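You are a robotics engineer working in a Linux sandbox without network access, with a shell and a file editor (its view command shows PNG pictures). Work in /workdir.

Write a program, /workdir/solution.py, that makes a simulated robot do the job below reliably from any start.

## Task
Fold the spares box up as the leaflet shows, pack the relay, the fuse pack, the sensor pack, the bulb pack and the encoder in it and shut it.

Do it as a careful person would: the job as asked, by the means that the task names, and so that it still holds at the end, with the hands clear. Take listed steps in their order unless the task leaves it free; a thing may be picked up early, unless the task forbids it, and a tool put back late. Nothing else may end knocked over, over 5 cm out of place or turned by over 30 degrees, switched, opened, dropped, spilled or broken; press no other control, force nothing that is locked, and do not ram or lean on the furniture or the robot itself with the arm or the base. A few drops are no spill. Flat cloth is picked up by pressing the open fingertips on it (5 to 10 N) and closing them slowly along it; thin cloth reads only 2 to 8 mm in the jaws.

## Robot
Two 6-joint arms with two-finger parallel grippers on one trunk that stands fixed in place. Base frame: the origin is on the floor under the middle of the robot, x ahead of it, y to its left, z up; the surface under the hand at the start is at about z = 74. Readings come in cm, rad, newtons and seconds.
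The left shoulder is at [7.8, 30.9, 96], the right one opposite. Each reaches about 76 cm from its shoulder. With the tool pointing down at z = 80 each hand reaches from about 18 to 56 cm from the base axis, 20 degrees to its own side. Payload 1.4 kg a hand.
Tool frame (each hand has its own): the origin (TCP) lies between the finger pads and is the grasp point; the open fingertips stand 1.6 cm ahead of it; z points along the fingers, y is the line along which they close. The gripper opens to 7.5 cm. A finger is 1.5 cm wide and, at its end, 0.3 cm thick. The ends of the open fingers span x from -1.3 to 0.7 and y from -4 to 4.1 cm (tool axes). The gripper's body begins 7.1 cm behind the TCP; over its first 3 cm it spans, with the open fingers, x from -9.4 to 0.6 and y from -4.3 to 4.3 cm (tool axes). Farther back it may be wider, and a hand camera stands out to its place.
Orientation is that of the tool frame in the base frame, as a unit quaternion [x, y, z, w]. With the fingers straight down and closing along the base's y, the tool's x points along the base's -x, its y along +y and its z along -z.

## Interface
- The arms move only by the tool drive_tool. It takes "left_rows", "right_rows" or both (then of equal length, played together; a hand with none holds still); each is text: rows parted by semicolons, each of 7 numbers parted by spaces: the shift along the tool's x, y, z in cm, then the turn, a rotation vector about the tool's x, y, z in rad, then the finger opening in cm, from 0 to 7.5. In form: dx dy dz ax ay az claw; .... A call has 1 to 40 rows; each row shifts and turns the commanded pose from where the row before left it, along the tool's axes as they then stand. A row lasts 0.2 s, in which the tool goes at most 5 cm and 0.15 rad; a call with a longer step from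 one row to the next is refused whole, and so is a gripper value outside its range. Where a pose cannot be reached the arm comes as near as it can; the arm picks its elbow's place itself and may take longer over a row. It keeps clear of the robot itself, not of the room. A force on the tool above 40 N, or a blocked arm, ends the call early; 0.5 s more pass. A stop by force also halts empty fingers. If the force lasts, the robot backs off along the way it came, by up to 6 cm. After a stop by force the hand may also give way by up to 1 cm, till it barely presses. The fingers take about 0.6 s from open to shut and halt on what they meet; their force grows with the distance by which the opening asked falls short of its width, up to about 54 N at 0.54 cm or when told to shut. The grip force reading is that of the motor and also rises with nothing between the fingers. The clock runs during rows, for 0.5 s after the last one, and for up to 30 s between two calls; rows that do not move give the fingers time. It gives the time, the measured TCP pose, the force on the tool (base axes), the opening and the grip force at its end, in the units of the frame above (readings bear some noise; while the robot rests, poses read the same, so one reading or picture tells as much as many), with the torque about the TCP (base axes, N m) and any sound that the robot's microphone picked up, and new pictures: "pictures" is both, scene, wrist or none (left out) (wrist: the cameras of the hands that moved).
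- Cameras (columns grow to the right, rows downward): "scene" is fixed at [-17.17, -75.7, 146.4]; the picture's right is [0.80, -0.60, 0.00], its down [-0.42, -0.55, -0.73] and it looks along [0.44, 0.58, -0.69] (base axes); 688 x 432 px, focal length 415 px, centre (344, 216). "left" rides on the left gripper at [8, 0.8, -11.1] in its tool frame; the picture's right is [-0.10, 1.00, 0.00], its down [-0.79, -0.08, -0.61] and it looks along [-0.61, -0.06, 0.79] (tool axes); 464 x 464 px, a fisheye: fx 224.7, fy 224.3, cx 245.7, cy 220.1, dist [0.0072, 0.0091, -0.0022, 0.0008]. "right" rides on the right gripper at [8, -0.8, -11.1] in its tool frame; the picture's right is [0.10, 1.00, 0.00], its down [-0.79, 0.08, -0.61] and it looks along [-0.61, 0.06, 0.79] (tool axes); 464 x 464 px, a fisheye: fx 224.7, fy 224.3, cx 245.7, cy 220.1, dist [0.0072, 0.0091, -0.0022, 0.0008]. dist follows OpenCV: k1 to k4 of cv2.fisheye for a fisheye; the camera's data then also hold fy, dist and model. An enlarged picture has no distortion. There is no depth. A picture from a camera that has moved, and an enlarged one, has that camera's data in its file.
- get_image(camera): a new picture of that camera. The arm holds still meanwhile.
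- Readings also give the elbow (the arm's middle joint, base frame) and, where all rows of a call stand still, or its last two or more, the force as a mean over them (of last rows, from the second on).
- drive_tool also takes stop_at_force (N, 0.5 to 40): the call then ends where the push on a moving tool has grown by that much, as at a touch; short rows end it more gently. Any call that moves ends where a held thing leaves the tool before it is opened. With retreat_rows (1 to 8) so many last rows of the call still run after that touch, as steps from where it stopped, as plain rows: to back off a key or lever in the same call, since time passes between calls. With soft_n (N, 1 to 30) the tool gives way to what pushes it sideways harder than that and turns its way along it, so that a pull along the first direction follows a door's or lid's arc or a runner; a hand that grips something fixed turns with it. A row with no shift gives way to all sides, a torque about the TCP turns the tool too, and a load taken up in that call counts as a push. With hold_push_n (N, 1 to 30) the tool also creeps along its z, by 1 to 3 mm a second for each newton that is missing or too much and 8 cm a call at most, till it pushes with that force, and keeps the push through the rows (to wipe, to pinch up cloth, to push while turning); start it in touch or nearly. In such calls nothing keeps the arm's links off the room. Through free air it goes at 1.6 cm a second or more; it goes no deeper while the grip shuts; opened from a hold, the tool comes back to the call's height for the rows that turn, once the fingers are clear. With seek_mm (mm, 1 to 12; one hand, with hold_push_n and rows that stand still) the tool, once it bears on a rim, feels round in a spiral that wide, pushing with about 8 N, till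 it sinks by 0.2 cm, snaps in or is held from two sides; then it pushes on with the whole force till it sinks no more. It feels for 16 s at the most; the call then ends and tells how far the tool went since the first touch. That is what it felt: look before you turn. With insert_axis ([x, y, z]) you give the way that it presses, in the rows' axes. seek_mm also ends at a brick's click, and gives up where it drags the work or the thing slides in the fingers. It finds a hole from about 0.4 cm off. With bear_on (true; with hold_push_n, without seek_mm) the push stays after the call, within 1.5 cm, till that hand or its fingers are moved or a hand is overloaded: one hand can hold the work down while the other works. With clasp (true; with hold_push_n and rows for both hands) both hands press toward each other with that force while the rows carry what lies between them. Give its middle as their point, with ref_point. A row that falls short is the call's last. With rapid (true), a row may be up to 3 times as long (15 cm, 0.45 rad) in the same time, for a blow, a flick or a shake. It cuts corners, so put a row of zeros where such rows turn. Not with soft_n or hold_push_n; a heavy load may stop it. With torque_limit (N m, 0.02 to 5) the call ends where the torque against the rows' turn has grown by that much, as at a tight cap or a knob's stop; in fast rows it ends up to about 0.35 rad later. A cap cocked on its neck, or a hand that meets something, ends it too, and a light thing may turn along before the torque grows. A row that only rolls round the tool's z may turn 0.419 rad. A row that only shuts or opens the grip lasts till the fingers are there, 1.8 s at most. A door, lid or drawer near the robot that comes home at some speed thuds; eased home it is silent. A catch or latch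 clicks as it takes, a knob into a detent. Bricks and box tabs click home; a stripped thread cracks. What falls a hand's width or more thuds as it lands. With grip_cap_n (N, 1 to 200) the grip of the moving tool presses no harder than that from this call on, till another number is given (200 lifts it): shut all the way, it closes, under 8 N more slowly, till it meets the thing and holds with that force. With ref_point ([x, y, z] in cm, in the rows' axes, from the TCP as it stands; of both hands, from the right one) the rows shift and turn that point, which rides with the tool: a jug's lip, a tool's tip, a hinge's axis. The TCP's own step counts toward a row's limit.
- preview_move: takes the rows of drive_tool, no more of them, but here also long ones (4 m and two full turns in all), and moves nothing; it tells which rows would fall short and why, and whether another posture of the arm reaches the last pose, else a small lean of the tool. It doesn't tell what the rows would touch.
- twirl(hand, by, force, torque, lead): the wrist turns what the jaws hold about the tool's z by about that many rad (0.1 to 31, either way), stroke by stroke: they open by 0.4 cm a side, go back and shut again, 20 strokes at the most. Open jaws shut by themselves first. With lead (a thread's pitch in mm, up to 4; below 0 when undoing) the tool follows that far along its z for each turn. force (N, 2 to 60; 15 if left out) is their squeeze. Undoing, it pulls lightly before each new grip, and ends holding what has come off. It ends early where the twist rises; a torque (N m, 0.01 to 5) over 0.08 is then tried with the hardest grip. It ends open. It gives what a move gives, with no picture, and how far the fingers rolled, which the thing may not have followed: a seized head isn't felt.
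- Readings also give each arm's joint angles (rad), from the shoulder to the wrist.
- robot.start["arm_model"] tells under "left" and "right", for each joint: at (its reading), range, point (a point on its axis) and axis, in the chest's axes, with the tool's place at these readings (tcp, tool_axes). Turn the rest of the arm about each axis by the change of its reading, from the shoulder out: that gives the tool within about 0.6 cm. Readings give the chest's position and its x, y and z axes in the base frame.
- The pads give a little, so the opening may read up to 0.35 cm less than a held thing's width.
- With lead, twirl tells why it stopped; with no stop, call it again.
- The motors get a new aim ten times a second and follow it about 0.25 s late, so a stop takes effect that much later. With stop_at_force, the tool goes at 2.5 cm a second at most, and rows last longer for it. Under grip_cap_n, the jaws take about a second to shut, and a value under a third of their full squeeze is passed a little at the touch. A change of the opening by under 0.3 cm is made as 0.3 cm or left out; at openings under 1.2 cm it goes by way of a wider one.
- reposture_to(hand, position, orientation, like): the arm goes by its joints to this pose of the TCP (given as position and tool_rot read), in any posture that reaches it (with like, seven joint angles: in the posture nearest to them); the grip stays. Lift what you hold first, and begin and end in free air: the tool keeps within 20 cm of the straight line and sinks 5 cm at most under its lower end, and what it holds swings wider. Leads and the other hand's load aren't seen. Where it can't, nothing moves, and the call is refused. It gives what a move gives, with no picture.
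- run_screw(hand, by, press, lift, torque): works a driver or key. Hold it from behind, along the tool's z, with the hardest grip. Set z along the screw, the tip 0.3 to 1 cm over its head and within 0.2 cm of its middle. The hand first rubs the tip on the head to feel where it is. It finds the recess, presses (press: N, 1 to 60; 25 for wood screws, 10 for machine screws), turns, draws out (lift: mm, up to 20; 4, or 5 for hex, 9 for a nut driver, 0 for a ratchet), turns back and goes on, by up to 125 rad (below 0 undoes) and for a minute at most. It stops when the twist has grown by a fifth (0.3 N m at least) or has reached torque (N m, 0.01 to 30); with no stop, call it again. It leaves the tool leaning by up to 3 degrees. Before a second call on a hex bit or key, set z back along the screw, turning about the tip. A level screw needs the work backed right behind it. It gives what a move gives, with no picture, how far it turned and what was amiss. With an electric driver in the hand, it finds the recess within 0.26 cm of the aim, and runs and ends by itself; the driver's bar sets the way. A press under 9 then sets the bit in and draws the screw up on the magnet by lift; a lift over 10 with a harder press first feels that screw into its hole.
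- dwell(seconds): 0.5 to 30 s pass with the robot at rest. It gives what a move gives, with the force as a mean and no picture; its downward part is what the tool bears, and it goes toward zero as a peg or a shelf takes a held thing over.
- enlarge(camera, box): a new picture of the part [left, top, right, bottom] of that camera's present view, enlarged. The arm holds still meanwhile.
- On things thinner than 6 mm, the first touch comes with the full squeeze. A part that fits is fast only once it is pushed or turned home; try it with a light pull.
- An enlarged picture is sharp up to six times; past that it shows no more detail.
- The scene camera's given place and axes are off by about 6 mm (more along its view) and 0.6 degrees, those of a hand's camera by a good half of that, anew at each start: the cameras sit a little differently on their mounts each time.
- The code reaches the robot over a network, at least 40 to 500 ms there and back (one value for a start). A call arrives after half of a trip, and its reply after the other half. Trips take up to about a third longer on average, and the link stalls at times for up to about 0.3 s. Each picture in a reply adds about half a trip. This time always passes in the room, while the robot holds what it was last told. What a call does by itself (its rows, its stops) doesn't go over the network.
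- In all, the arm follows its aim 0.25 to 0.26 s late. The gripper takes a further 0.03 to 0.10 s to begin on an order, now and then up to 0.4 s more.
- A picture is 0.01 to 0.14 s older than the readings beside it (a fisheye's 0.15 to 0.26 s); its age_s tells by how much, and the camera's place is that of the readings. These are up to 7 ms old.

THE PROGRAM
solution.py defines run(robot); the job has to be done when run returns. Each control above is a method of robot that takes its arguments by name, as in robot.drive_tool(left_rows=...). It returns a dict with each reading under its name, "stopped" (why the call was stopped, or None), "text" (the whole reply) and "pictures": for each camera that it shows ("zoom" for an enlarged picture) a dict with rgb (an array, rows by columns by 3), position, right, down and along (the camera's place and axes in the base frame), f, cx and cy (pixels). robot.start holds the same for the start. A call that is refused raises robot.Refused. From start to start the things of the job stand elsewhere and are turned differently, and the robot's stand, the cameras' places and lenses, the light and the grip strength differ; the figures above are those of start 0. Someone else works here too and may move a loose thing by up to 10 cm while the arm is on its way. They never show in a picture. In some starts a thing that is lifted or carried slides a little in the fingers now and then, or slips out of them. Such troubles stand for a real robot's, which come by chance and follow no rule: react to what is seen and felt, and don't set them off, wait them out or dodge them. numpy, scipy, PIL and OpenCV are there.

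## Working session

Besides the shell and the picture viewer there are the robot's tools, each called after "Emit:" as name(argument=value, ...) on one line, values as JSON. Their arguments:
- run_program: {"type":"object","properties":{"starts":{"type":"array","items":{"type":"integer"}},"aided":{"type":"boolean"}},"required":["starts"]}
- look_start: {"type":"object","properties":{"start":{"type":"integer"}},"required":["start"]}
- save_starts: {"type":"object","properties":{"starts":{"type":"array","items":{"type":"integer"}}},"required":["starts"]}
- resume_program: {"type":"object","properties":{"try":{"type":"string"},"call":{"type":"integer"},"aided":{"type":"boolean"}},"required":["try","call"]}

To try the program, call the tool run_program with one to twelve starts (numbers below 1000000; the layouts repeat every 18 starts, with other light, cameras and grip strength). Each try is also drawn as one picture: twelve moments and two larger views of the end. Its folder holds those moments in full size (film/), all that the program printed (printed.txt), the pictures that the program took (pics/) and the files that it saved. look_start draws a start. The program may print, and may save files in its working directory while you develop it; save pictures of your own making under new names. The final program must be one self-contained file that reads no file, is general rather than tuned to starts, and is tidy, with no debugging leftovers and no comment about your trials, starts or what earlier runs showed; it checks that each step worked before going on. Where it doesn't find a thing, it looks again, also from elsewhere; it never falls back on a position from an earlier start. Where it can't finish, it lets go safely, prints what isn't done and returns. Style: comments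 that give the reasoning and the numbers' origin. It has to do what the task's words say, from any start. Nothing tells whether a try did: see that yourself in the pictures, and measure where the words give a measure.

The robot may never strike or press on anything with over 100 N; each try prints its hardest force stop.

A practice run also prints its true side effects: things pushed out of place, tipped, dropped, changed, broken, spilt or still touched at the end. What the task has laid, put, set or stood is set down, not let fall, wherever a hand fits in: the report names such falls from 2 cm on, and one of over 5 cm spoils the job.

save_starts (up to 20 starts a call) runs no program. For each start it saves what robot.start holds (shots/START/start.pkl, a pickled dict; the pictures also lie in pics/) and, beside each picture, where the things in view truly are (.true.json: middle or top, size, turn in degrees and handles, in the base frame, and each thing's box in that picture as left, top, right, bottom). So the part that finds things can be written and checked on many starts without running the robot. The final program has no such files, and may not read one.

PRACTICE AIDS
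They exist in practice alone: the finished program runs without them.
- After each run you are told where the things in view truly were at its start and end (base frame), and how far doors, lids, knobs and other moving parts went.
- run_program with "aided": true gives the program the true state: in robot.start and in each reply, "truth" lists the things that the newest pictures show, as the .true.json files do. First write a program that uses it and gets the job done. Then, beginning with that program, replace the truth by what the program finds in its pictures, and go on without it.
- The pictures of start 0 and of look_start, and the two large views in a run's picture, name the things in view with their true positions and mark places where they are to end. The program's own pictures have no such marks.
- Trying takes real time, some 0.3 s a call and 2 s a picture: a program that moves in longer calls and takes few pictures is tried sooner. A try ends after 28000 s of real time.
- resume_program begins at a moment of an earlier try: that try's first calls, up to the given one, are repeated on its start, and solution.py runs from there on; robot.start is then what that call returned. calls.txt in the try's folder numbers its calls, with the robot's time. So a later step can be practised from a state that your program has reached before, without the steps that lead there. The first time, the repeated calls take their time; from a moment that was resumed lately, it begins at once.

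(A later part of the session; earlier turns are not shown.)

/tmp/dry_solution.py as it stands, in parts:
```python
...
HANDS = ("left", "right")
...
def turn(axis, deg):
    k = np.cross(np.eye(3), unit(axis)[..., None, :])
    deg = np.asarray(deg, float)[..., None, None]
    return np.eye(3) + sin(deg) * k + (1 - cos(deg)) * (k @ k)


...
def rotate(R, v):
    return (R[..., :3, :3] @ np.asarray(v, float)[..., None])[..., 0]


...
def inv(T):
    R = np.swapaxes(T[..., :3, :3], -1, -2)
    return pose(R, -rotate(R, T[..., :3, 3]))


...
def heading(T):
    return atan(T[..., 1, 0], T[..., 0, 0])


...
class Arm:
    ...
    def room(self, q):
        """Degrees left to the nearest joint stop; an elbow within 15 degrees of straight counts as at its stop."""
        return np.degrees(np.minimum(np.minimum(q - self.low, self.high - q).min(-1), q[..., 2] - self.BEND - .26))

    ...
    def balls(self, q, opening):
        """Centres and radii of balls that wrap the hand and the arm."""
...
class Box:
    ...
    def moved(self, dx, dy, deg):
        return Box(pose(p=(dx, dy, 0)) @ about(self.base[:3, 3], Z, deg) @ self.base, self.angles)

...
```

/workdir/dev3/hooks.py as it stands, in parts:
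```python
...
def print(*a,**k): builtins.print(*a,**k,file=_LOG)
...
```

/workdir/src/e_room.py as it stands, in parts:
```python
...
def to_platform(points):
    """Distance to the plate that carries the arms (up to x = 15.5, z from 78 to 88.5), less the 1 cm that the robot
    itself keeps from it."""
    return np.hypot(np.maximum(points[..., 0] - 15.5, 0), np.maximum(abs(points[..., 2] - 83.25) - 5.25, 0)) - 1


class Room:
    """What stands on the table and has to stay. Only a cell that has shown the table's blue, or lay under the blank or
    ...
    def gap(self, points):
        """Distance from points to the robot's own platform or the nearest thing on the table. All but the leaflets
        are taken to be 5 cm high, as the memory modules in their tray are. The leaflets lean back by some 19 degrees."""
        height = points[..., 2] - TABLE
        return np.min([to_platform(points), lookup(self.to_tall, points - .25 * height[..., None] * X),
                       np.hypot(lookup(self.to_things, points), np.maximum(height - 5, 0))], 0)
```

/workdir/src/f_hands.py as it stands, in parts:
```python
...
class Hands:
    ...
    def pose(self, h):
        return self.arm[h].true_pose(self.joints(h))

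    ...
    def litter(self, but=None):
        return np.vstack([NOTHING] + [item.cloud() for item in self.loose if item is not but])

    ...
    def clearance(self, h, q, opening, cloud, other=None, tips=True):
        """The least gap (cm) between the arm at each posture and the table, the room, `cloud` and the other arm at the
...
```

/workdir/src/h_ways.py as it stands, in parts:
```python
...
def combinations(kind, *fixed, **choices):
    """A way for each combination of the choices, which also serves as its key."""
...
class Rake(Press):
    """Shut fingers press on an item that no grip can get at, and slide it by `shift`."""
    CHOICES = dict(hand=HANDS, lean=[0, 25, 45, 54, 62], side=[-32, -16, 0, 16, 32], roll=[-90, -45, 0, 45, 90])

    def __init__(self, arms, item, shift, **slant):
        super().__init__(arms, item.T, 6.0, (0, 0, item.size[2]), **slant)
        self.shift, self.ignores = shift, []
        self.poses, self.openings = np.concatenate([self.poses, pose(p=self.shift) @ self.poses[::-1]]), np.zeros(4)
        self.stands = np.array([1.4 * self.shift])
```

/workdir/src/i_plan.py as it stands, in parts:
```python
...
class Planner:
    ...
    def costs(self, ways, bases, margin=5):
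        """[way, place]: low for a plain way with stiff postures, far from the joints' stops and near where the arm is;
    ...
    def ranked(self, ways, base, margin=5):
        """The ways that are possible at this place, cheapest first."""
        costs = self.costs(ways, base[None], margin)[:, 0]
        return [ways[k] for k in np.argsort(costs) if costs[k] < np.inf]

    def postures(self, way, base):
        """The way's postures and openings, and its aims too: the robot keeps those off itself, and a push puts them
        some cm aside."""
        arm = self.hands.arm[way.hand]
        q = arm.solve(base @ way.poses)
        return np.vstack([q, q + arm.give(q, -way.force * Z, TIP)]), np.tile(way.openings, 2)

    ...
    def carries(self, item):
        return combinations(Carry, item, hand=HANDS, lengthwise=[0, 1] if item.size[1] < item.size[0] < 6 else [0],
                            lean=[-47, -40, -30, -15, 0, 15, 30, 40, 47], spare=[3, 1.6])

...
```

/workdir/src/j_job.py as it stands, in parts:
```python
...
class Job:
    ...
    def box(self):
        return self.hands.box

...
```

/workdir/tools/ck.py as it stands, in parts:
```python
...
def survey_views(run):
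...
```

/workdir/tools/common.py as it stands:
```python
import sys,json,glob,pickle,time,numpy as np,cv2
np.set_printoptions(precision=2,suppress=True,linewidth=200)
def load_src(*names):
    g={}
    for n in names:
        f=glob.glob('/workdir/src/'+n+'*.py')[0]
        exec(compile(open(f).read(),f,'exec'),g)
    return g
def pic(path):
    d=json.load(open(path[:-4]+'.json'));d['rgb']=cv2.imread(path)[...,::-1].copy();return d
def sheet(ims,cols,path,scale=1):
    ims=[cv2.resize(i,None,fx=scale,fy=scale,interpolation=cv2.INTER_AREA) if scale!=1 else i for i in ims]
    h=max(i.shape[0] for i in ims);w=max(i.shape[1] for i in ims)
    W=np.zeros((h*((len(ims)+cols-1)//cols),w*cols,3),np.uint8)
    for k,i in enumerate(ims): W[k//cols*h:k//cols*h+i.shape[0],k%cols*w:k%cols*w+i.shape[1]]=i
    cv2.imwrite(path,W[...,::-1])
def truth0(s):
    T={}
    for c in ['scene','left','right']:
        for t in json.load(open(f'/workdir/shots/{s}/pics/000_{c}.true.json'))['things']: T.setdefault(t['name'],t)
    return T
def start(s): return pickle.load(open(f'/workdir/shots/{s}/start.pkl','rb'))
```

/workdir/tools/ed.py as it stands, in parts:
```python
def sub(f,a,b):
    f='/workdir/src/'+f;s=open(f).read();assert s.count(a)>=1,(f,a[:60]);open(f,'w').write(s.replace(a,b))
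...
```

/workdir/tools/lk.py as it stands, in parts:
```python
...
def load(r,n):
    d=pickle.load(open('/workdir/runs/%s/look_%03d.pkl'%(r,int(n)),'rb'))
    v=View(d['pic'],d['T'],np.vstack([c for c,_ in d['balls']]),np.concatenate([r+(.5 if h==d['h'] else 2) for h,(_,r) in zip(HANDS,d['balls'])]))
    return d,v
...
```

```bash
cd /workdir && cat tools/ck.py tools/ed.py tools/m.sh tools/dl.sh dev3/hooks.py; grep -n "def to_platform" -A12 src/*.py
```

```text
# loads a checkpoint of a real run as a job that can plan
import sys,pickle,glob,os,builtins
from common import *
os.makedirs('/tmp/ck',exist_ok=True);os.chdir('/tmp/ck')
G=load_src(*'abcdefghijk');exec(open('/workdir/dev3/hooks.py').read(),G);G['print']=builtins.print
globals().update({k:v for k,v in G.items() if not k.startswith('__') and k not in('start','run','look','save')})
class Dummy:
    def __init__(s,st): s.start=st;s.Refused=Exception
def job_at(run,tag):
    c=pickle.load(open(glob.glob('/workdir/runs/%s/ck_*_%s.pkl'%(run,tag))[0],'rb'))
    return revive(c,Spy(Dummy(start(int(run.split('start')[1])%18))))
def survey_views(run):
    job=job_at(run,'s1');arms=job.hands.arm;n=int(glob.glob('/workdir/runs/%s/ck_*_s1.pkl'%run)[0].split('_')[-2]);V=[]
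    st=start(int(run.split('start')[1])%18);b=[arms[h].balls(arms[h].joints(st[h+'_joint angles']),OPEN) for h in HANDS]
    for f in sorted(glob.glob('/workdir/runs/%s/pics/*.png'%run))[3:]:
        k=int(os.path.basename(f)[:3]);cam=f.split('_')[-1][:-4];p=pic(f)
        if k>n: break
        if k==1: V.append(View(p,camera_pose(p),np.vstack([x[0] for x in b]),np.concatenate([x[1] for x in b])+2))
        elif cam!='scene' and k>4:
            a=arms[cam];cal=a.cal;a.cal=0*cal;q=a.solve(camera_pose(p)@inv(a.mount));a.cal=cal
            c,r=a.balls(q,OPEN);V.append(View(p,a.camera(q),c,r+.5))
    return job,V
def sub(f,a,b):
    f='/workdir/src/'+f;s=open(f).read();assert s.count(a)>=1,(f,a[:60]);open(f,'w').write(s.replace(a,b))
def between(f,a,b,new):
    f='/workdir/src/'+f;s=open(f).read();i=s.index(a);j=s.index(b,i);open(f,'w').write(s[:i]+new+s[j:])
#!/bin/bash
# m.sh RUN [from-pattern] [names to drop]
sed -n "/${2:-.}/,\$p" /workdir/runs/$1/log.txt | sed -E "s/ at \[[^)]*\)//; s/\([0-9., -]*\)//; s/(${3:-zzz})=[-0-9/?]*//g; s/; the commanded pose.*//; s/ \(the readings are.*//; s/stopped in //; s/cpu0\.[0-9]//; s/ +/ /g" | grep -v -E "SOUND|\^\^|^ File |^Traceback" | cut -c1-220
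#!/bin/bash
for r in "$@"; do echo "#### $r"; grep -v -E "^    goal|holder at|seen off|width|put off|\^\^|~~|   cpu |^CK|^Traceback|^relay|^fuse|^sensor|^bulb|^encoder" /tmp/dry/*_start$r/log.txt | sed -E "s/'//g; s/^  File.*line ([0-9]+), in (.*)/    @\2/" | uniq -c | cut -c6-170; done


# ======================================================================== development hooks
import pickle, glob, os, time, traceback, builtins
np.set_printoptions(precision=2, suppress=True, linewidth=220)
_LOG=open('log.txt','w',buffering=1)
def print(*a,**k): builtins.print(*a,**k,file=_LOG)
SHORT={'front wall':'front','wall top':'top','inner wall':'inner','back wall':'back','lid flap':'flap','left lid wing':'left wing','right lid wing':'right wing'}
ABBR=lambda n:n.replace('right ','R').replace('left ','L').replace('front ear','fe').replace('back ear','be')
class Spy:
    """counts the calls, keeps the truth"""
    def __init__(s, robot):
        s.ff=None; s._r=robot; s.start=robot.start; s.Refused=robot.Refused; s.n=0; s.truth={}; s.fresh={}; s.t=0; s.lastpic=-1; s.note(robot.start)
    def note(s, r):
        s.t=r.get('time_s',s.t)
        if r.get('pictures'): s.lastpic=s.n
        if r.get('truth'):
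            s.fresh={t['name']:t for t in r['truth']}; s.truth.update(s.fresh)
        for l in r.get('text','').split('\n'):
            if l and not re.match(r'(left_|right_|(left|right) joints allow|stops so far|time_s|chest|picture|truth|stopped)',l): print('   [%d] %s'%(s.n,l[:170]))
        if r.get('stopped'): print('   [%d] STOP %s'%(s.n,r['stopped'][:170]),s.ff,r.get('left_force'),r.get('right_force'))
        s.ff=(r.get('left_force'),r.get('right_force'))
    def __getattr__(s, k):
        f=getattr(s._r,k)
        def g(**kw):
            r=f(**kw); s.n+=1; s.note(r); return r
        return g
    def angles(s, fresh=True):
        return {SHORT.get(n[11:],n[11:]):t['now'] for n,t in (s.fresh if fresh else s.truth).items() if n.startswith('spares box ') and 'now' in t}
    def base(s):
        t=s.truth.get('spares box'); return t and (*t['centre'],t['yaw'],t['tilt'])
    def item(s, item):
        t=s.truth.get(item.name)
        return 'at %s %.0f true %s'%(item.T[:2,3].round(1),heading(item.T),t and (*t['centre'],t['yaw'],t.get('tilt'),'' if item.name in s.fresh else 'old'))
    def say(s, tag=''):
        print('  T[%d %.0fs] %s'%(s.n,s.t,tag), s.base(), ' '.join('%s=%.0f'%(ABBR(n),a) for n,a in s.angles().items() if abs(a)>.7))
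def plain(o):
    if isinstance(o,(Hands,Arm,Room,Box,Job,Item,Planner)): return ('#obj',type(o).__name__,plain({k:v for k,v in o.__dict__.items() if not(k=='robot' or k=='hands' and isinstance(o,Planner))}))
    if isinstance(o,View): return None
    if isinstance(o,Counter): return o
    if isinstance(o,dict): return {k:plain(v) for k,v in o.items() if k not in('pictures','truth')}
    if isinstance(o,list): return [plain(v) for v in o]
    return o
def save(job, tag):
    H=job.hands;spy=H.robot
    pickle.dump((spy.n,spy.t,tag,H.now['left_joint angles'],H.now['right_joint angles'],spy.truth,plain(job)),open('ck_%d_%s.pkl'%(spy.n,tag),'wb'))
    print('CK',spy.n,tag,'%.0fs'%spy.t)
def build(o):
    if isinstance(o,tuple) and len(o)==3 and isinstance(o[0],str) and o[0]=='#obj':
        x=object.__new__(globals()[o[1]]); x.__dict__.update(build(o[2])); return x
    if isinstance(o,Counter): return o
    if isinstance(o,dict): return {k:build(v) for k,v in o.items()}
    if isinstance(o,list): return [build(v) for v in o]
    return o
def revive(c,spy):
    old=build(c[6]);job=Job(spy)
    job.hands.__dict__.update(old.hands.__dict__);job.planner.spurned=old.planner.spurned
    job.__dict__.update({k:v for k,v in old.__dict__.items() if k not in('hands','planner')})
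    return job
def restore(spy):
    st=spy.start; best=None
    for f in sorted(glob.glob('/workdir/runs/*/ck_*_s[0-9].pkl'),reverse=True)[:900]:
        c=pickle.load(open(f,'rb'))
        d=abs(c[1]-st['time_s'])*.01+norm(np.array(c[3])-st['left_joint angles'])+norm(np.array(c[4])-st['right_joint angles'])
        if best is None or d<best[0]: best=(d,f,c)
    d,f,c=best; print('restored',f,'%.3f'%d)
    job=revive(c,spy);job.hands.now.update(st); spy.n=c[0]; spy.truth={**c[5],**spy.truth}
    return job,int(c[2][1:])
def room_picture(H,name):
    r=H.room;im=np.zeros(GRID.shape,np.uint8);im[r.inland>0]=(160,90,60);im[r.things]=(0,200,0);im[r.to_tall==0]=(255,255,255)
    for P,col in ((H.box.cloud(),(0,200,255)),(H.litter(),(0,0,255))):
        c=np.clip(np.round((P[:,:2]-CORNER)/CELL).astype(int),0,[219,319]);im[c[:,0],c[:,1]]=col
    if name: cv2.imwrite(name,im[::-1,::-1])
    return im[::-1,::-1]
def _tell(s,way,tag):
    H=s.hands;h=way.hand;spy=H.robot;op=H.opening(h)
    M=inv(s.box.base@way.frame)@H.pose(h)
    print('     %s: in'%tag,apply(M,way.finger(op,-1)),'out',apply(M,way.finger(op,1)),'tilt %.1f op %.2f g%.0f'%(atan(M[0,2],-M[2,2]),op,H.now[h+'_gripper_force']),'F',np.round(H.now[h+'_force']).astype(int))
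Job.tell=_tell
_look=Job.look
def look(s,h,ranges={},slack=1.5,rival=None,sure=True):
    before=s.box;spy=s.hands.robot;t0=time.process_time()
    ok=_look(s,h,ranges,slack,rival,sure);H=s.hands;b=s.box;t=spy.angles(False)
    pickle.dump(dict(pic=dict(H.now['pictures'][h]),T=H.arm[h].camera(H.joints(h)),base=before.base,angles=before.angles,ranges=ranges,slack=slack,rival=rival,truth=t,fresh=spy.angles(),tbase=spy.base(),after=(b.base,b.angles),
        balls=[H.arm[k].balls(H.joints(k),H.opening(k)) for k in HANDS],h=h),open('look_%03d.pkl'%spy.n,'wb'))
    D=inv(before.base)@b.base
    print('  look[%d %.0fs]'%(spy.n,spy.t),h[0],'ok' if ok else 'BAD','d',D[:3,3],'%.1f'%heading(D),'at',b.base[:2,3].round(1),'%.0f'%heading(b.base),'true',spy.base(),' '.join('%s=%.0f/%s'%(ABBR(n),b[n],'%.0f'%t[n]+('' if n in spy.angles() else '?') if n in t else '?') for n in NAMES if abs(b[n])>1 or abs(t.get(n,0))>1),'cpu%.1f'%(time.process_time()-t0))
    return ok
Job.look=look
def begin(robot):
    spy=Spy(robot)
    if robot.start['time_s']>0: return restore(spy)
    return Job(spy),0
def proceed(job,first,last=99):
    for k,(name,step) in list(enumerate(job.steps()))[first:last]:
        print('=====',name);t0=time.process_time()
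        step()
        if k==0:
            room_picture(job.hands,'room.png')
            for i in job.hands.loose: print('  ',i.name,job.hands.robot.item(i))
        save(job,'s%d'%(k+1));print('   cpu %.0f'%(time.process_time()-t0))
def run(robot):
    job,k=begin(robot)
    try:
        proceed(job,k);print('ALL DONE');builtins.print('ALL DONE',job.hands.clicks)
    except Exception as e: print(traceback.format_exc()[-1500:]);builtins.print('FAILED',repr(e))
    try: job.hands.retire()
    except Exception as e: print(traceback.format_exc()[-1500:])
    print('END %.0fs'%job.hands.robot.t)
src/e_room.py:86:def to_platform(points):
src/e_room.py-87-    """Distance to the plate that carries the arms (up to x = 15.5, z from 78 to 88.5), less the 1 cm that the robot
src/e_room.py-88-    itself keeps from it."""
src/e_room.py-89-    return np.hypot(np.maximum(points[..., 0] - 15.5, 0), np.maximum(abs(points[..., 2] - 83.25) - 5.25, 0)) - 1
src/e_room.py-90-
src/e_room.py-91-
src/e_room.py-92-class Room:
src/e_room.py-93-    """What stands on the table and has to stay. Only a cell that has shown the table's blue, or lay under the blank or
src/e_room.py-94-    an item, counts as free."""
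src/e_room.py-95-
src/e_room.py-96-    def __init__(self, views, blank, items=()):
src/e_room.py-97-        blue, white, seen = (np.zeros(GRID.shape[:2]) for _ in range(3))
src/e_room.py-98-        for v in views:
```

```bash
cd /workdir && ls shots/15 shots/15/pics | head -20; cat src/b_arm.py; python3 - <<'E'
import json,glob
for s in range(18):
    t=json.load(open(glob.glob(f'/workdir/shots/{s}/**/*scene*.true.json',recursive=True)[0]))
    t=t if isinstance(t,list) else t.get('things',t)
    print(s,[(x['name'][:4],[round(v) for v in x['centre'][:2]],round(x['yaw'])) for x in t if x['name'] in('relay','fuse pack','sensor pack','bulb pack','encoder')])
E
```

```text
shots/15:
pics
start.pkl

shots/15/pics:
000_left.json
000_left.png
000_left.true.json
000_right.json
000_right.png
000_right.true.json
000_scene.json
000_scene.png
000_scene.true.json

# ---------------------------------------------------------------------------------------------------- the arms
TIP = np.array([0.0, 0.0, 1.6])        # middle of the fingertips' ends, in the tool frame
OPEN = 7.5
# Balls (x, y, z, radius; tool frame) that wrap a finger, with y counted from its pad, and the rest of the hand.
FINGER = np.array([[-.3, .15, .9, .6], [-.7, .5, -.9, 1.1], [-.7, 1, -3.4, 1.3], [-3.2, 1, -3.6, 1.3],
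                   [-.8, 1.2, -6, 1.5], [-4.2, 1.2, -5.8, 1.5], [-8, 1.2, -5.6, 1.5]])
PALM = np.array([[-2, 2, -8.6, 2.7], [-2, -2, -8.6, 2.7], [-6.8, 2, -8.6, 2.7], [-6.8, -2, -8.6, 2.7],
                 [-4.4, 0, -13, 3.2], [-4.4, 0, -17, 3.4], [8.3, 1.2, -11.4, 1.9], [8.3, -1.2, -11.4, 1.9], [3.5, 0, -12.3, 1]])
TIPS = 4                               # the first four balls are the fingers' ends, which are meant to touch things


class Arm:
    """Kinematics of one arm, both as its motors read and, after calibration, as it truly stands."""
    # Upper arm, forearm, wrist link, shoulder offset, the forearm's built-in bend and the TCP as seen from the
    # wrist's cross: all as they follow from the joint axes in robot.start["arm_model"].
    UPPER, FORE, LINK, OFFSET, BEND = 26.4, 25.22, 7.4, 2.0, 0.2403
    TCP = np.array([4.4, 0.0, 16.63])
    # N m per rad of each joint's servo: a push F needs the aim to lie J'F / stiffness beyond the contact.
    STIFFNESS = np.array([80.0, 80, 80, 10, 10, 10])
    LEAD = 12.5                        # the robot takes an arm that stays some 15 cm from its aim for blocked
    # Calibration: joint offsets, sag per cm of the hand's lever, shift and turn of the arm's foot and of the camera.
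    # The spreads are what the robot's description allows (2 to 6 degrees at the hand, 3 mm at the camera).
    SPREAD = np.array([.04] * 6 + [0, 3e-4, 3e-4, 1.5e-3, 1e-3, 0] + [.3, .3, .5] + [.005] * 3 + [.35] * 3 + [.007] * 3) + 1e-9

    def __init__(self, start, hand):
        model = start["arm_model"][hand]
        s = -1.0 if hand == "left" else 1.0
        self.sign, self.zero = np.array([s, 1, 1, 1, -s, s]), np.array([0, 0, 0, 0, np.pi / 2, 0])
        self.foot = np.array([*model["point"][0][:2], model["point"][1][2] + start["chest position"][2]])
        ends = np.array([self.joints(np.array(model["range"])[:, i]) for i in (0, 1)])
        self.low, self.high = ends.min(0), ends.max(0)
        self.mount = inv(self.read_pose(self.joints(start[hand + "_joint angles"]))) @ camera_pose(start["pictures"][hand])
        self.cal = np.zeros(24)

    def joints(self, reading):
        """The six real joints of a reading, whose third entry is always 0."""
        return (np.delete(np.asarray(reading, float), 2) - self.zero) * self.sign

    def chain(self, q):
        """The tool's pose, and a point and the axis of each joint."""
        q = np.moveaxis(np.asarray(q, float), -1, 0)[..., None]
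        out, side = np.cos(q[0]) * X + np.sin(q[0]) * Y, np.cos(q[0]) * Y - np.sin(q[0]) * X
        way = lambda a: np.sin(a) * out + np.cos(a) * Z
        shoulder = self.foot + self.OFFSET * out
        elbow = shoulder + self.UPPER * way(q[1])
        wrist = elbow + self.FORE * way(q[1] + q[2] - self.BEND)
        d, e = way(q[1] + q[2] + q[3]), way(q[1] + q[2] + q[3] + np.pi / 2)
        cross = wrist + self.LINK * d
        z, y = np.cos(q[4]) * d + np.sin(q[4]) * side, np.cos(q[4]) * side - np.sin(q[4]) * d
        R = np.stack([np.cos(q[5]) * e + np.sin(q[5]) * y, np.cos(q[5]) * y - np.sin(q[5]) * e, z], -1)
        return (pose(R, cross + R @ self.TCP), np.stack([self.foot + 0 * z, shoulder, elbow, wrist, cross, cross], -2),
                np.stack([Z + 0 * z, side, side, side, -e, z], -2))

    def read_pose(self, q):
        return self.chain(q)[0]

    def levers(self, q, point):
        """How far a point of the tool moves per rad of each joint."""
        T, points, axes = self.chain(q)
        return np.cross(axes, apply(T, point)[..., None, :] - points)

    def error(self, q):
        return self.cal[:6] + self.cal[6:12] * self.levers(q, PALM[4, :3])[..., 2]

    def shift(self):
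        return placed(spin(self.cal[15:18]), self.foot + self.cal[12:15], self.foot)

    def true_pose(self, q):
        return self.shift() @ self.read_pose(q + self.error(q))

    def camera(self, q):
        return self.true_pose(q) @ self.mount @ pose(spin(self.cal[21:]), self.cal[18:21])

    def solve(self, T):
        """The readings at which the tool truly stands at T (elbow up); out of reach, the elbow bends backward."""
        T = inv(self.shift()) @ T
        x, z = T[..., :3, 0], T[..., :3, 2]
        w = apply(T, -self.TCP) - self.foot
        yaw = np.arctan2(w[..., 1:2], w[..., :1])
        out, side = np.cos(yaw) * X + np.sin(yaw) * Y, np.cos(yaw) * Y - np.sin(yaw) * X
        dot = lambda a, b: (a * b).sum(-1, keepdims=True)
        swing, pitch = np.arcsin(np.clip(dot(z, side), -1, 1)), np.arctan2(dot(z, out), z[..., 2:]) % (2 * np.pi)
        d, e = np.sin(pitch) * out + np.cos(pitch) * Z, np.cos(pitch) * out - np.sin(pitch) * Z
        roll = np.arctan2(dot(x, np.cos(swing) * side - np.sin(swing) * d), dot(x, e))
        k = w - self.LINK * d - self.OFFSET * out
        c = (dot(k, k) - self.UPPER ** 2 - self.FORE ** 2) / (2 * self.UPPER * self.FORE)
        bend = np.where(c < 1, np.arccos(np.clip(c, -1, 1)), 1 - c)
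        lift = np.arctan2(dot(k, out), k[..., 2:]) - np.arctan2(self.FORE * np.sin(bend), self.UPPER + self.FORE * np.cos(bend))
        q = np.concatenate([yaw, lift, bend + self.BEND, pitch - lift - bend - self.BEND, swing, roll], -1)
        return q - self.error(q)

    def room(self, q):
        """Degrees left to the nearest joint stop; an elbow within 15 degrees of straight counts as at its stop."""
        return np.degrees(np.minimum(np.minimum(q - self.low, self.high - q).min(-1), q[..., 2] - self.BEND - .26))

    def give(self, q, force, point):
        """What to add to the aim so that this point of the tool pushes with this force, or as hard as LEAD allows."""
        levers = self.levers(q, point)
        lead = (levers * np.asarray(force)[..., None, :]).sum(-1) / 100 / self.STIFFNESS
        return lead / np.maximum(norm((levers * lead[..., None]).sum(-2)) / self.LEAD, 1)[..., None]

    def softness(self, q):
        """How far the aim lies from the fingertips for each newton that they push down with."""
        levers = self.levers(q, TIP)
        return norm((levers * levers[..., 2:] / 100 / self.STIFFNESS[:, None]).sum(-2))

    def balls(self, q, opening):
        """Centres and radii of balls that wrap the hand and the arm."""
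        T, p, axes = self.chain(q + self.error(q))
        hand = np.vstack([np.stack([FINGER, FINGER * [1, -1, 1, 1]], 1).reshape(-1, 4), PALM])
        apart = np.r_[np.tile([.5, -.5], len(FINGER)), np.zeros(len(PALM))][:, None] * Y
        local = hand[:, :3] + np.asarray(opening, float)[..., None, None] * apart
        shoulder, elbow, wrist, cross = (p[..., i, :] for i in range(1, 5))
        # The motor of the fifth joint stands out 6 cm along that joint's axis.
        arm = [cross + 6.3 * axes[..., 4, :], .4 * cross + .6 * wrist + 3.5 * axes[..., 4, :]]
        arm += [wrist + t * (elbow - wrist) for t in (0, .25, .5, .75, 1)] + [elbow + t * (shoulder - elbow) for t in (.3, .6)]
        centres = np.concatenate([apply(T[..., None, :, :], local), np.stack(arm, -2)], -2)
        return apply(self.shift(), centres), np.r_[hand[:, 3], 3.7, 3.2, 4, 4, 4, 4, 5, 4, 4]

0 [('rela', [22, 13], -153), ('fuse', [33, 5], -112), ('sens', [61, 5], 59), ('bulb', [43, 3], -113), ('enco', [26, 3], -147)]
1 [('rela', [37, 10], 3), ('fuse', [27, 11], -119), ('sens', [34, 2], 0), ('bulb', [52, 8], -111), ('enco', [51, 1], -63)]
2 [('rela', [61, 15], -69), ('fuse', [47, 20], 100), ('sens', [39, 19], 166), ('bulb', [55, 25], -80), ('enco', [75, 15], -122)]
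3 [('rela', [32, 17], 62), ('fuse', [42, 25], 57), ('sens', [50, 22], 42), ('bulb', [32, 27], 131), ('enco', [67, 23], -4)]
4 [('rela', [29, -6], -143), ('fuse', [43, 1], -2), ('sens', [52, 0], -1), ('bulb', [60, -7], -58), ('enco', [34, 5], -160)]
5 [('rela', [53, 0], -76), ('fuse', [33, 15], -113), ('sens', [20, 14], 58), ('bulb', [46, 16], 172), ('enco', [55, 16], 41)]
6 [('rela', [25, 11], -124), ('fuse', [32, 22], -107), ('sens', [42, 18], -118), ('bulb', [64, 20], 35), ('enco', [34, 14], -2)]
7 [('rela', [20, 15], 97), ('fuse', [25, 16], -90), ('sens', [36, 14], -55), ('bulb', [43, 6], -102), ('enco', [50, 2], 91)]
8 [('rela', [24, 14], 60), ('fuse', [25, 21], 144), ('sens', [34, 18], 169), ('bulb', [65, 16], 2), ('enco', [57, 14], -169)]
9 [('rela', [66, 4], -47), ('fuse', [40, 20], 161), ('sens', [52, 17], -106), ('bulb', [61, 20], -158), ('enco', [76, 13], -155)]
10 [('rela', [29, 10], 120), ('fuse', [39, 20], -155), ('sens', [31, 2], -98), ('bulb', [23, 21], -130), ('enco', [56, 18], -101)]
11 [('rela', [36, 19], -123), ('fuse', [35, 8], 112), ('sens', [49, 12], 52), ('bulb', [69, 8], -130), ('enco', [59, 12], -174)]
12 [('rela', [32, 15], 59), ('fuse', [56, 9], 108), ('sens', [39, 17], -53), ('bulb', [49, 12], 65), ('enco', [65, 7], 46)]
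13 [('rela', [39, 15], 178), ('fuse', [35, 2], -111), ('sens', [52, 8], 10), ('bulb', [67, -4], 165), ('enco', [62, 8], -76)]
14 [('rela', [23, 4], 63), ('fuse', [40, -4], 27), ('sens', [42, 5], -90), ('bulb', [48, -5], 79), ('enco', [56, -12], -170)]
15 [('rela', [18, -9], -74), ('fuse', [33, -3], -31), ('sens', [42, 0], 68), ('bulb', [21, 6], -78), ('enco', [32, 4], -89)]
16 [('rela', [43, 10], 27), ('fuse', [35, 4], 15), ('sens', [67, -12], -4), ('bulb', [52, 2], 77), ('enco', [59, 4], 70)]
17 [('rela', [29, 22], 90), ('fuse', [23, 12], 36), ('sens', [34, 12], 84), ('bulb', [66, 18], -96), ('enco', [56, 18], 4)]
```

View /workdir/shots/15/pics/000_scene.png

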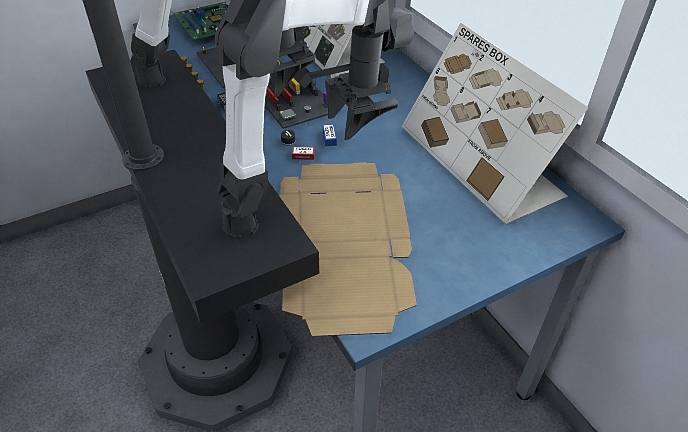

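```bash
cd /workdir && cat src/f_hands.py; ls runs | tail -15
```

```text
# ---------------------------------------------------------------------------------------------------- moving
# Where an idle hand waits (joint angles): folded up high on its own side, pointing down and away from the work.
PARKED = {"left": np.array([.5, -.2, 1.7, 1.2, 0, 0]), "right": np.array([-.9, -.2, 1.7, 1.2, 0, 0])}
NOTHING = np.zeros((0, 3))


class Hands:
    """Drives the arms, by aims for their joints, and keeps them off the room, the box, the items and each other."""

    def __init__(self, robot):
        self.robot, self.now = robot, dict(robot.start)
        self.arm = {h: Arm(robot.start, h) for h in HANDS}
        self.aim = {h: self.joints(h) for h in HANDS}
        self.claw = {h: OPEN for h in HANDS}
        self.bias = {h: np.zeros(6) for h in HANDS}      # how far the joints rest short of their aims
        self.adrift = set(HANDS)                         # hands whose aim is known only roughly, as after a stop
        self.room = self.box = self.carrier = None       # `carrier` is the hand that has an item, if one has
        self.loose, self.clicks = [], 0                  # the items that lie about, and the clicks heard

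    def call(self, name, **arguments):
        try:
            self.now.update(getattr(self.robot, name)(**arguments))
        except self.robot.Refused as refusal:
            raise Failed("the robot refused a move (%s)" % refusal) from None
        self.clicks += self.now["text"].count("click")

    def joints(self, h):
        return self.arm[h].joints(self.now[h + "_joint angles"])

    def pose(self, h):
        return self.arm[h].true_pose(self.joints(h))

    def opening(self, h):
        return self.now[h + "_opening"]

    def litter(self, but=None):
        return np.vstack([NOTHING] + [item.cloud() for item in self.loose if item is not but])

    def play(self, h, postures, claws=None, lead=0, step=4.0, still=0, repairs=2, pictures="none", **options):
        """Goes through the postures, with the aim `lead` beyond each, by at most `step` cm a row, and stays for `still`
        rows more. Returns why the robot stopped short, if it did."""
        arm, aims = self.arm[h], np.reshape(postures + lead, (-1, 6))
        claws = np.broadcast_to(np.clip(self.claw[h] if claws is None else claws, 0, OPEN), len(aims))
        path = [np.r_[self.aim[h], self.claw[h]]]
        for goal in np.c_[np.clip(aims, arm.low + .02, arm.high - .02), claws]:
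            T = arm.read_pose(np.linspace(path[-1], goal, 11)[:, :6])
            D = inv(T[:-1]) @ T[1:]
            count = 10 * max(norm(D[:, :3, 3]).max() / step, norm(rotvec(D[:, :3, :3])).max() / min(.14, step * .06))
            path += list(np.linspace(path[-1], goal, int(count) + 2)[1:])
        path = np.array(path + path[-1:] * still)
        for first in range(0, len(path) - 1, 40):
            part = path[first:first + 41]
            T = arm.read_pose(part[:, :6])
            D = inv(T[:-1]) @ T[1:]
            rows = ";".join(" ".join("%.6f" % v for v in row) for row in np.c_[D[:, :3, 3], rotvec(D[:, :3, :3]), part[1:, 6]])
            self.call("drive_tool", **{h + "_rows": rows}, **options, pictures=pictures if first + 41 >= len(path) else "none")
            self.aim[h], self.claw[h], why = part[-1, :6], part[-1, 6], self.now["stopped"]
            if why:
                row = re.search(r"row (\d+)", why)
                rest = path[first + min(int(row[1]) if row else 40, len(part) - 1):]
                self.stopped(h, rest[0, 6], repairs)
                # The robot also stops whenever card that pressed on the pads comes free, as it does in folding.
                if "held thing" in why and self.carrier != h and repairs:
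                    return self.play(h, rest[:, :6], rest[:, 6], step=step, repairs=repairs - 1, pictures=pictures, **options)
                return why
            if "out of reach" in self.now["text"]:
                self.aim[h] = self.joints(h) + np.broadcast_to(lead, aims.shape)[-1]
                self.adrift.add(h)
                return "out of reach"
        return None

    def stopped(self, h, claw, repairs):
        """After a stop the robot aims both hands where they stand, so one that holds the box down needs its push anew."""
        other, aim = OTHER[h], self.aim[OTHER[h]]
        self.aim, self.claw[h], self.adrift = {k: self.joints(k) for k in HANDS}, claw, set(HANDS)
        if repairs and norm(aim - self.aim[other]) > .1:
            self.play(other, aim, step=1.2, repairs=0)

    def follow(self, h, poses, claws=None, push=None, **options):
        """Goes through true tool poses. `push` is (force, point of the tool) for the hand to bear on something."""
        q = self.arm[h].solve(np.asarray(poses))
        return self.play(h, q, claws, self.bias[h] + (self.arm[h].give(q, *push) if push else 0), **options)

    def settle(self, h, T, claw=None, within=.25, **options):
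        """Goes straight to T in free air, and aims off by what sag and friction leave, till the fingertips are there."""
        here = self.pose(h)
        stopped = self.follow(h, blend(here, T, np.linspace(0, 1, int(norm(T[:3, 3] - here[:3, 3]) / 2.5) + 2)[1:]), claw, **options)
        for _ in range(2):
            if stopped or norm(apply(self.pose(h), TIP) - apply(T, TIP)) < within:
                break
            self.bias[h] = np.clip(self.bias[h] + self.arm[h].solve(T) - self.joints(h), -.06, .06)
            stopped = self.follow(h, T)
        if stopped:
            raise Failed("the %s hand did not get to the work (%s)" % (h, stopped))

    def resync(self, h):
        """Rows are steps from the robot's own aim, so in free air that aim is set anew wherever it may differ from ours."""
        if h in self.adrift:
            aim = self.joints(h)
            try:
                self.call("reposture_to", hand=h, position=self.now[h + "_position"], orientation=self.now[h + "_tool_rot"],
                          like=self.now[h + "_joint angles"])
            except Failed:                 # refused right beside the robot's own body; the rough aim will do to get away
                return
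            self.aim[h] = aim
            self.adrift.discard(h)

    def wait(self, seconds):
        self.call("dwell", seconds=seconds)

    def clearance(self, h, q, opening, cloud, other=None, tips=True):
        """The least gap (cm) between the arm at each posture and the table, the room, `cloud` and the other arm at the
        posture `other`. Without `tips`, the fingers' ends may touch the table."""
        c, r = self.arm[h].balls(q, opening)
        counts = np.where(tips | (np.arange(len(r)) >= TIPS), 0, np.inf)
        gap = np.minimum(self.room.gap(c), c[..., 2] - TABLE + counts)
        if len(cloud):
            gap = np.minimum(gap, cKDTree(cloud).query(c, distance_upper_bound=15)[0])
        if other is not None:
            c2, r2 = self.arm[OTHER[h]].balls(other, self.claw[OTHER[h]])
            gap = np.minimum(gap, (cdist(c.reshape(-1, 3), c2) - r2).min(-1).reshape(gap.shape) - 1)
        return (gap - r).min(-1)

    def route(self, h, goal, claw):
        """A way through the joints' space, straight if that is free, else by way of two postures; and whether it will do."""
        arm, start, cloud = self.arm[h], self.joints(h), np.vstack([self.box.cloud(), self.litter()])
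        gap = lambda q: self.clearance(h, q, max(claw, self.opening(h)), cloud, self.joints(OTHER[h]))
        ends, tips = gap(np.array([start, goal])), apply(arm.read_pose(np.array([start, goal])), TIP)
        length = lambda a, b: norm((a - b) * [2, 2, 1.5, 1, 1, .5])

        def short(a, b):
            # Near its ends a way can't be freer than they are; from there it should gain room quickly, up to 3 cm,
            # or 5 cm for an item, which stands out of the fingers.
            q = np.linspace(a, b, 24)
            wanted = (ends + .2 * norm(apply(arm.read_pose(q), TIP)[..., None, :] - tips)).min(-1)
            return np.maximum(np.minimum(wanted, 5 if self.carrier == h else 3) - gap(q) - .3, 0).max(0)

        if ends[1] < -.5 or not short(start, goal):
            return [goal], ends[1] >= -.5
        # The postures to choose from: those straight over the two ends, and some drawn by lot round them and between.
        over = arm.solve(np.array([raised(arm.true_pose(q), up) for q in (start, goal) for up in (0, 4, 9, 15)]))
        seeds = np.vstack([over, np.linspace(over[2], over[6], 5), [np.r_[q[0], PARKED[h][1:5], q[5]] for q in (start, goal)]])
        via = np.vstack([seeds, *(seeds + np.random.default_rng(0).normal(size=(10, *seeds.shape)) * [.2, .2, .3, .3, .2, .3])])
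        via = np.clip(via, np.r_[arm.low[:2], .5, arm.low[3:]] + .08, arm.high - .08)
        first, last = short(start + 0 * via, via), short(via, goal + 0 * via)
        total = (length(start, via) + 6 * first)[:, None] + length(via[:, None], via) + (length(via, goal) + 6 * last)
        for ranks in np.split(np.argsort(total, axis=None)[:2000], [40, 300]):
            i, j = np.unravel_index(ranks, total.shape)
            between = short(via[i], via[j])
            k = (total[i, j] + 6 * between).argmin()
            worst = max(first[i[k]], between[k], last[j[k]])
            if between[k] < .5:
                break
        if worst >= 1.7: print("    route", h, "worst %.1f" % worst, ends, start, goal, self.joints(OTHER[h]))  # dbg
        return [via[i[k]], via[j[k]], goal], worst < 1.7

    def travel(self, h, goal, claw=None, alone=False, **options):
        """Takes the hand through free air to these joint angles. Unless `alone`, the other hand may be sent away."""
        claw = self.claw[h] if claw is None else claw
        if claw < self.claw[h] - 3:        # fingers that are to be shut need less room on the way, too
            self.play(h, self.aim[h], claw)
        for _ in range(2):
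            self.resync(h)
            way, free = self.route(h, goal, claw)
            if not free and not alone:
                self.park(OTHER[h], alone=True)
                way, free = self.route(h, goal, claw)
            if not free:
                raise Failed("there is no free way for the %s hand" % h)
            if self.play(h, np.array(way), claw, self.bias[h], step=4.8, **options) not in (None, "out of reach"):
                raise Failed("the %s hand was stopped on its way" % h)
            if norm(self.joints(h) - goal) < .15:
                return
            self.adrift.add(h)
        raise Failed("the %s hand did not get to its place" % h)

    def park(self, h, alone=False):
        if norm(self.joints(h) - PARKED[h]) > .2:
            self.travel(h, PARKED[h], alone=alone)

    def withdraw(self):
        """From wherever a step broke off, each hand stops pushing, sets down what it carries, lets go and draws back."""
        for h in HANDS:
            if self.carrier == h and self.opening(h) > 1:
                T = self.pose(h)
                self.follow(h, raised(T, TABLE + .6 - apply(T, TIP)[2]), step=1, stop_at_force=10)
            if self.carrier == h or self.clearance(h, self.joints(h), self.opening(h), np.vstack([self.box.cloud(), self.litter()])) < 1.5:
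                self.play(h, self.joints(h), lead=self.bias[h], step=2)
                self.play(h, self.aim[h], self.opening(h) + 2.5, still=2)
                back = self.pose(h) @ pose(p=-3 * Z)
                q = self.arm[h].solve(np.array([raised(back, up) for up in (0, 4, 8)]))
                self.play(h, np.vstack([self.joints(h), q[self.arm[h].room(q) > -5]]), lead=self.bias[h], step=2)
        self.carrier = None

    def retire(self):
        """Leaves both hands empty and, as far as they can get there, parked."""
        for move in (self.withdraw, lambda: self.park("left"), lambda: self.park("right")) if self.room else ():
            try:
                move()
            except Failed as failure:
                print("The hands may not be clear: %s." % failure)

    def picture(self, camera):
        """A hand's picture is up to 0.26 s older than the readings, so it is taken after a row of rest."""
        if camera in HANDS:
            self.play(camera, self.aim[camera], pictures="wrist")
        if camera not in HANDS or self.now["stopped"]:
            self.call("get_image", camera=camera)
        picture = self.now["pictures"][camera]
        balls = [self.arm[h].balls(self.joints(h), self.opening(h)) for h in HANDS]
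        return View(picture, self.arm[camera].camera(self.joints(camera)) if camera in HANDS else camera_pose(picture),
                    np.vstack([c for c, _ in balls]), np.concatenate([r + (.5 if h == camera else 2) for h, (_, r) in zip(HANDS, balls)]))

    def viewpoints(self, h, points, near, far, count=4000):
        """Postures at which the hand's camera is `near` to `far` cm from these points, and how well it sees each:
        1 above the fingertips, 0.4 lower down, where the fingers hide half of the picture, 0 outside it."""
        arm, random = self.arm[h], np.random.default_rng(0)
        along = unit(np.c_[random.uniform(-1.3, 1.3, (count, 2)), -np.ones(count)])
        R = frame(along, random.normal(size=(count, 3)))
        eye = points.mean(0) - along * random.uniform(near, far, (count, 1))
        q = arm.solve(pose(R @ turn(X, -random.uniform(8, 30, count)), eye) @ inv(arm.mount))
        q = q[arm.room(q) > 10]
        q = q[self.clearance(h, q, OPEN, self.box.cloud(), PARKED[OTHER[h]]) > 5] if len(q) else q
        d = unit(apply(inv(arm.camera(q))[:, None], points))
        return q, ((abs(d[..., :2]).max(-1) < sin(50)) & (d[..., 2] > .4) & (d[..., 1] < .35)) * np.where(d[..., 1] < -.17, 1, .4)

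    def vantage(self, points, eye, used=()):
        """Takes a camera to where it sees the points from near `eye`, but not from where it has been `used` already.
        Returns its hand."""
        choices = []
        for h in HANDS:
            q, shown = self.viewpoints(h, points, 20, 38)
            eyes = self.arm[h].camera(q)[:, :3, 3]
            cost = norm(eyes - eye) / 5 + 10 * (1 - shown.mean(1)) + .5 * norm(q - self.joints(h)) + sum(5 * (norm(eyes - e) < 9) for e in used)
            choices += [(cost.min(), h, q[cost.argmin()])] if len(q) else []
        if not choices:
            return None
        _, h, q = min(choices, key=lambda choice: choice[0])
        self.park(OTHER[h])
        self.travel(h, q, OPEN)
        return h
045_start6
045_start9
046_start17
047_start0
047_start10
047_start12
047_start13
047_start14
047_start15
047_start16
047_start17
047_start2
047_start5
047_start7
047_start9
```

```bash
cd /workdir/tools && export OMP_NUM_THREADS=1 OPENBLAS_NUM_THREADS=1; cat > t5.py <<'E'
from ck import *
run='047_start15'
job,V=survey_views(run);H=job.hands;H.room=Room(V,H.box,H.loose);P=job.planner
item=min(H.loose,key=lambda i:i.T[0,3]);print(run,item.name,item.T[:2,3],round(heading(item.T)),item.size)
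H.box=H.box.moved(30,-30,0)
for a in (0,-30,30):
  sh=rotate(inv(item.T),9*turn(Z,a)[:,0])
  ways=P.ranked(combinations(Rake,H.arm,item,sh,hand=HANDS,lean=range(-50,63,10),side=range(-60,61,12),roll=range(-120,121,30)),item.T,2)
  g=sorted([(round(float(P.gap(w,item.T,H.litter(item),H.box)),1),w.key[1:]) for w in ways],reverse=True);print(a,'  rake',len(g),g[:8])
E
python3 t5.py
```

```text
047_start15 relay [17.52 -9.46] -74 [3.6 2.8 2.2]
0   rake 120 [(0.1, ('left', 20, -60, 0)), (0.0, ('right', 10, 60, 0)), (-0.1, ('left', 20, -48, 0)), (-0.2, ('right', 20, 60, -30)), (-0.2, ('right', 10, 60, -30)), (-0.2, ('right', 0, 60, 0)), (-0.3, ('right', 10, 48, 0)), (-0.3, ('left', 10, -36, 0))]
-30   rake 124 [(0.1, ('left', 20, -60, 0)), (0.0, ('right', 10, 60, 0)), (-0.1, ('left', 20, -48, 0)), (-0.2, ('right', 20, 60, -30)), (-0.2, ('right', 10, 60, -30)), (-0.2, ('right', 0, 60, 0)), (-0.2, ('right', 0, 60, -30)), (-0.2, ('left', 20, -60, 30))]
30   rake 124 [(0.1, ('left', 20, -60, 0)), (0.0, ('right', 10, 60, 0)), (-0.1, ('left', 20, -48, 0)), (-0.1, ('left', 10, -48, 0)), (-0.2, ('right', 20, 60, -30)), (-0.2, ('right', 10, 60, -30)), (-0.2, ('right', 0, 60, 0)), (-0.2, ('right', 0, 60, -30))]
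```

```bash
cd /workdir/tools && export OMP_NUM_THREADS=1 OPENBLAS_NUM_THREADS=1; cat >> t5.py <<'E'
sh=rotate(inv(item.T),9*X)
ways=P.ranked(combinations(Rake,H.arm,item,sh,hand=HANDS,lean=range(-50,63,10),side=range(-48,49,16),roll=range(-135,136,45)),item.T,2)
out=[]
for w in ways:
    arm=H.arm[w.hand];q,o=P.postures(w,item.T);c,r=arm.balls(q,o);pl=to_platform(c)-r
    k=np.unravel_index(pl.argmin(),pl.shape)
    out.append((round(float(pl.min()),1),w.key[1:],tuple(map(int,k)),round(float((np.minimum(q - arm.low, arm.high - q).min() - .02) * 20),1),round(float(H.clearance(w.hand,q[:4],w.openings,H.litter(item),tips=False).min()),1)))
for o in sorted(out,reverse=True)[:12]: print(o)
grips=P.carries(item);turns=pose(turn(Z,np.array([0,180,18,-18,162,198.])));cc=P.costs(grips,item.T@turns,3)
out=[]
for g,b in zip(*np.nonzero(np.isfinite(cc))):
    w=grips[g];arm=H.arm[w.hand];q,o=P.postures(w,item.T@turns[b]);c,r=arm.balls(q,o);pl=to_platform(c)-r
    k=np.unravel_index(pl.argmin(),pl.shape)
    out.append((round(float(pl.min()),1),w.key[1:],int(b),tuple(map(int,k)),c[k].round(1),round(float((np.minimum(q - arm.low, arm.high - q).min() - .02) * 20),1),round(float(H.clearance(w.hand,q[:3],w.openings,H.litter(item),tips=False).min()),1)))
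for o in sorted(out,key=lambda o:-o[0])[:8]: print(o)
E
python3 t5.py | tail -20; grep -rh "out of reach\|itself\|own body" /workdir/runs/04*/log.txt | sed -E 's/[0-9.]+/N/g' | sort | uniq -c | sort -rn | head -8
```

```text
(0.9, ('left', 20, -48, 0), (0, 1), 8.0, 0.9)
(0.7, ('right', 10, 48, 0), (1, 20), 8.7, 0.7)
(0.7, ('right', -30, 16, 135), (0, 1), 2.0, 0.7)
(0.6, ('right', 0, 48, 0), (0, 0), 4.9, 0.6)
(0.6, ('left', 10, -32, 0), (0, 1), 4.8, 0.6)
(0.5, ('right', 0, 48, 135), (0, 1), 6.5, 0.5)
(0.5, ('right', 0, 48, -45), (0, 0), 5.0, 0.5)
(0.5, ('right', -10, 48, 135), (0, 1), 3.0, 0.5)
(0.5, ('right', -10, 48, -45), (0, 0), 1.4, 0.5)
(0.4, ('right', 20, 48, -45), (0, 0), 10.4, 0.4)
(0.4, ('right', 10, 48, 135), (0, 1), 10.1, 0.4)
(0.4, ('right', 10, 48, -45), (0, 0), 9.0, 0.4)
(0.3, ('right', 1, -47, 1.6), 4, (0, 1), array([ 17.4, -12.2,  83. ]), 5.9, -1.2)
(0.3, ('right', 1, -40, 1.6), 4, (0, 1), array([ 17.4, -12.2,  83. ]), 7.9, 0.0)
(0.2, ('right', 1, -47, 3), 4, (0, 1), array([ 17.3, -12.9,  83. ]), 5.9, -1.2)
(0.2, ('right', 1, -40, 3), 4, (0, 1), array([ 17.3, -12.9,  83. ]), 7.9, 0.0)
(-0.4, ('left', 1, -47, 1.6), 1, (0, 0), array([16.7, -6.8, 83. ]), 4.2, -1.2)
(-0.4, ('left', 1, -40, 1.6), 1, (0, 0), array([16.7, -6.8, 83. ]), 5.9, -0.4)
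(-0.4, ('right', 1, -47, 1.6), 1, (0, 0), array([16.7, -6.8, 83. ]), 3.1, -1.2)
(-0.4, ('right', 1, -40, 1.6), 1, (0, 0), array([16.7, -6.8, 83. ]), 5.3, -0.4)
     12    [N] left hand out of reach, approached as far as the arm can: row N (row N: the arm would meet the robot's body; short by N cm and N rad)
      5    [N] right hand out of reach, approached as far as the arm can: row N (row N: the arm would meet the other arm; short by N cm and N rad)
      3    [N] right hand out of reach, approached as far as the arm can: row N (row N: the arm would meet the robot's body; short by N cm and N rad)
      1 RAKE FAILED the relay is out of reach
      1    [N] left hand out of reach, approached as far as the arm can: row N (row N: the arm would meet the other arm; short by N cm and N rad)
```

```bash
cd /workdir/tools && export OMP_NUM_THREADS=1 OPENBLAS_NUM_THREADS=1; python3 - <<'E'
from ed import *
sub('h_ways.py','''lean=[0, 25, 45, 54, 62], side=[-32, -16, 0, 16, 32], roll=[-90, -45, 0, 45, 90])''','''lean=[-20, 0, 20, 45, 54, 62], side=range(-48, 49, 16), roll=range(-90, 91, 45))''')
sub('h_ways.py','''        self.poses, self.openings = np.concatenate([self.poses, pose(p=self.shift) @ self.poses[::-1]]), np.zeros(4)
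''','''        # The hand comes in from the side that the item is to go to, where there is room.
        self.poses, self.openings = pose(p=np.outer([.5, 0, 1, 1], shift)) @ self.poses[[0, 1, 1, 0]], np.zeros(4)
''')
E
cat > t5.py <<'E'
from ck import *
for run in ('047_start15','047_start7','047_start0','047_start5'):
  job,V=survey_views(run);H=job.hands;H.room=Room(V,H.box,H.loose);P=job.planner
  item=min(H.loose,key=lambda i:i.T[0,3]);print(run,item.name,item.T[:2,3],round(heading(item.T)),item.size)
  H.box=H.box.moved(30,-30,0)
  sh=rotate(inv(item.T),9*X)
  ways=P.ranked(combinations(Rake,H.arm,item,sh,**Rake.CHOICES),item.T,2)
  g=[(round(float(P.gap(w,item.T,H.litter(item),H.box)),1),w.key[1:]) for w in ways];print('  rake',len(g),[x for x in g if x[0]>0][:4],sorted(g,reverse=True)[:2])
E
python3 t5.py
```

```text
047_start15 relay [17.52 -9.46] -74 [3.6 2.8 2.2]
  rake 17 [(0.1, ('left', 20, -48, 0))] [(0.1, ('left', 20, -48, 0)), (-0.2, ('right', 0, 48, 0))]
047_start7 relay [19.75 14.74] -78 [3.6 2.8 2.2]
  rake 23 [(1.4, ('left', 0, -32, 45)), (1.1, ('left', -20, -16, 45)), (0.3, ('left', -20, -16, 0)), (0.4, ('right', 20, 32, 0))] [(1.7, ('right', 20, 48, -45)), (1.7, ('left', -20, -32, 45))]
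047_start0 relay [20.7  13.28] 28 [3.6 2.8 2.2]
  rake 24 [(1.8, ('left', 0, -32, 45)), (2.0, ('left', -20, -16, 45)), (1.2, ('left', -20, -16, 0)), (0.2, ('right', 20, 32, -45))] [(2.4, ('left', -20, -32, 45)), (2.0, ('left', -20, -16, 45))]
047_start5 sensor pack [20.36 13.86] 58 [6.6 3.  2.2]
  rake 26 [(0.8, ('left', 0, -32, 45)), (0.7, ('left', -20, -16, 45)), (0.9, ('left', -20, -16, 0)), (0.7, ('right', 20, 32, 0))] [(1.1, ('left', -20, -32, 0)), (0.9, ('right', 20, 48, -45))]
```

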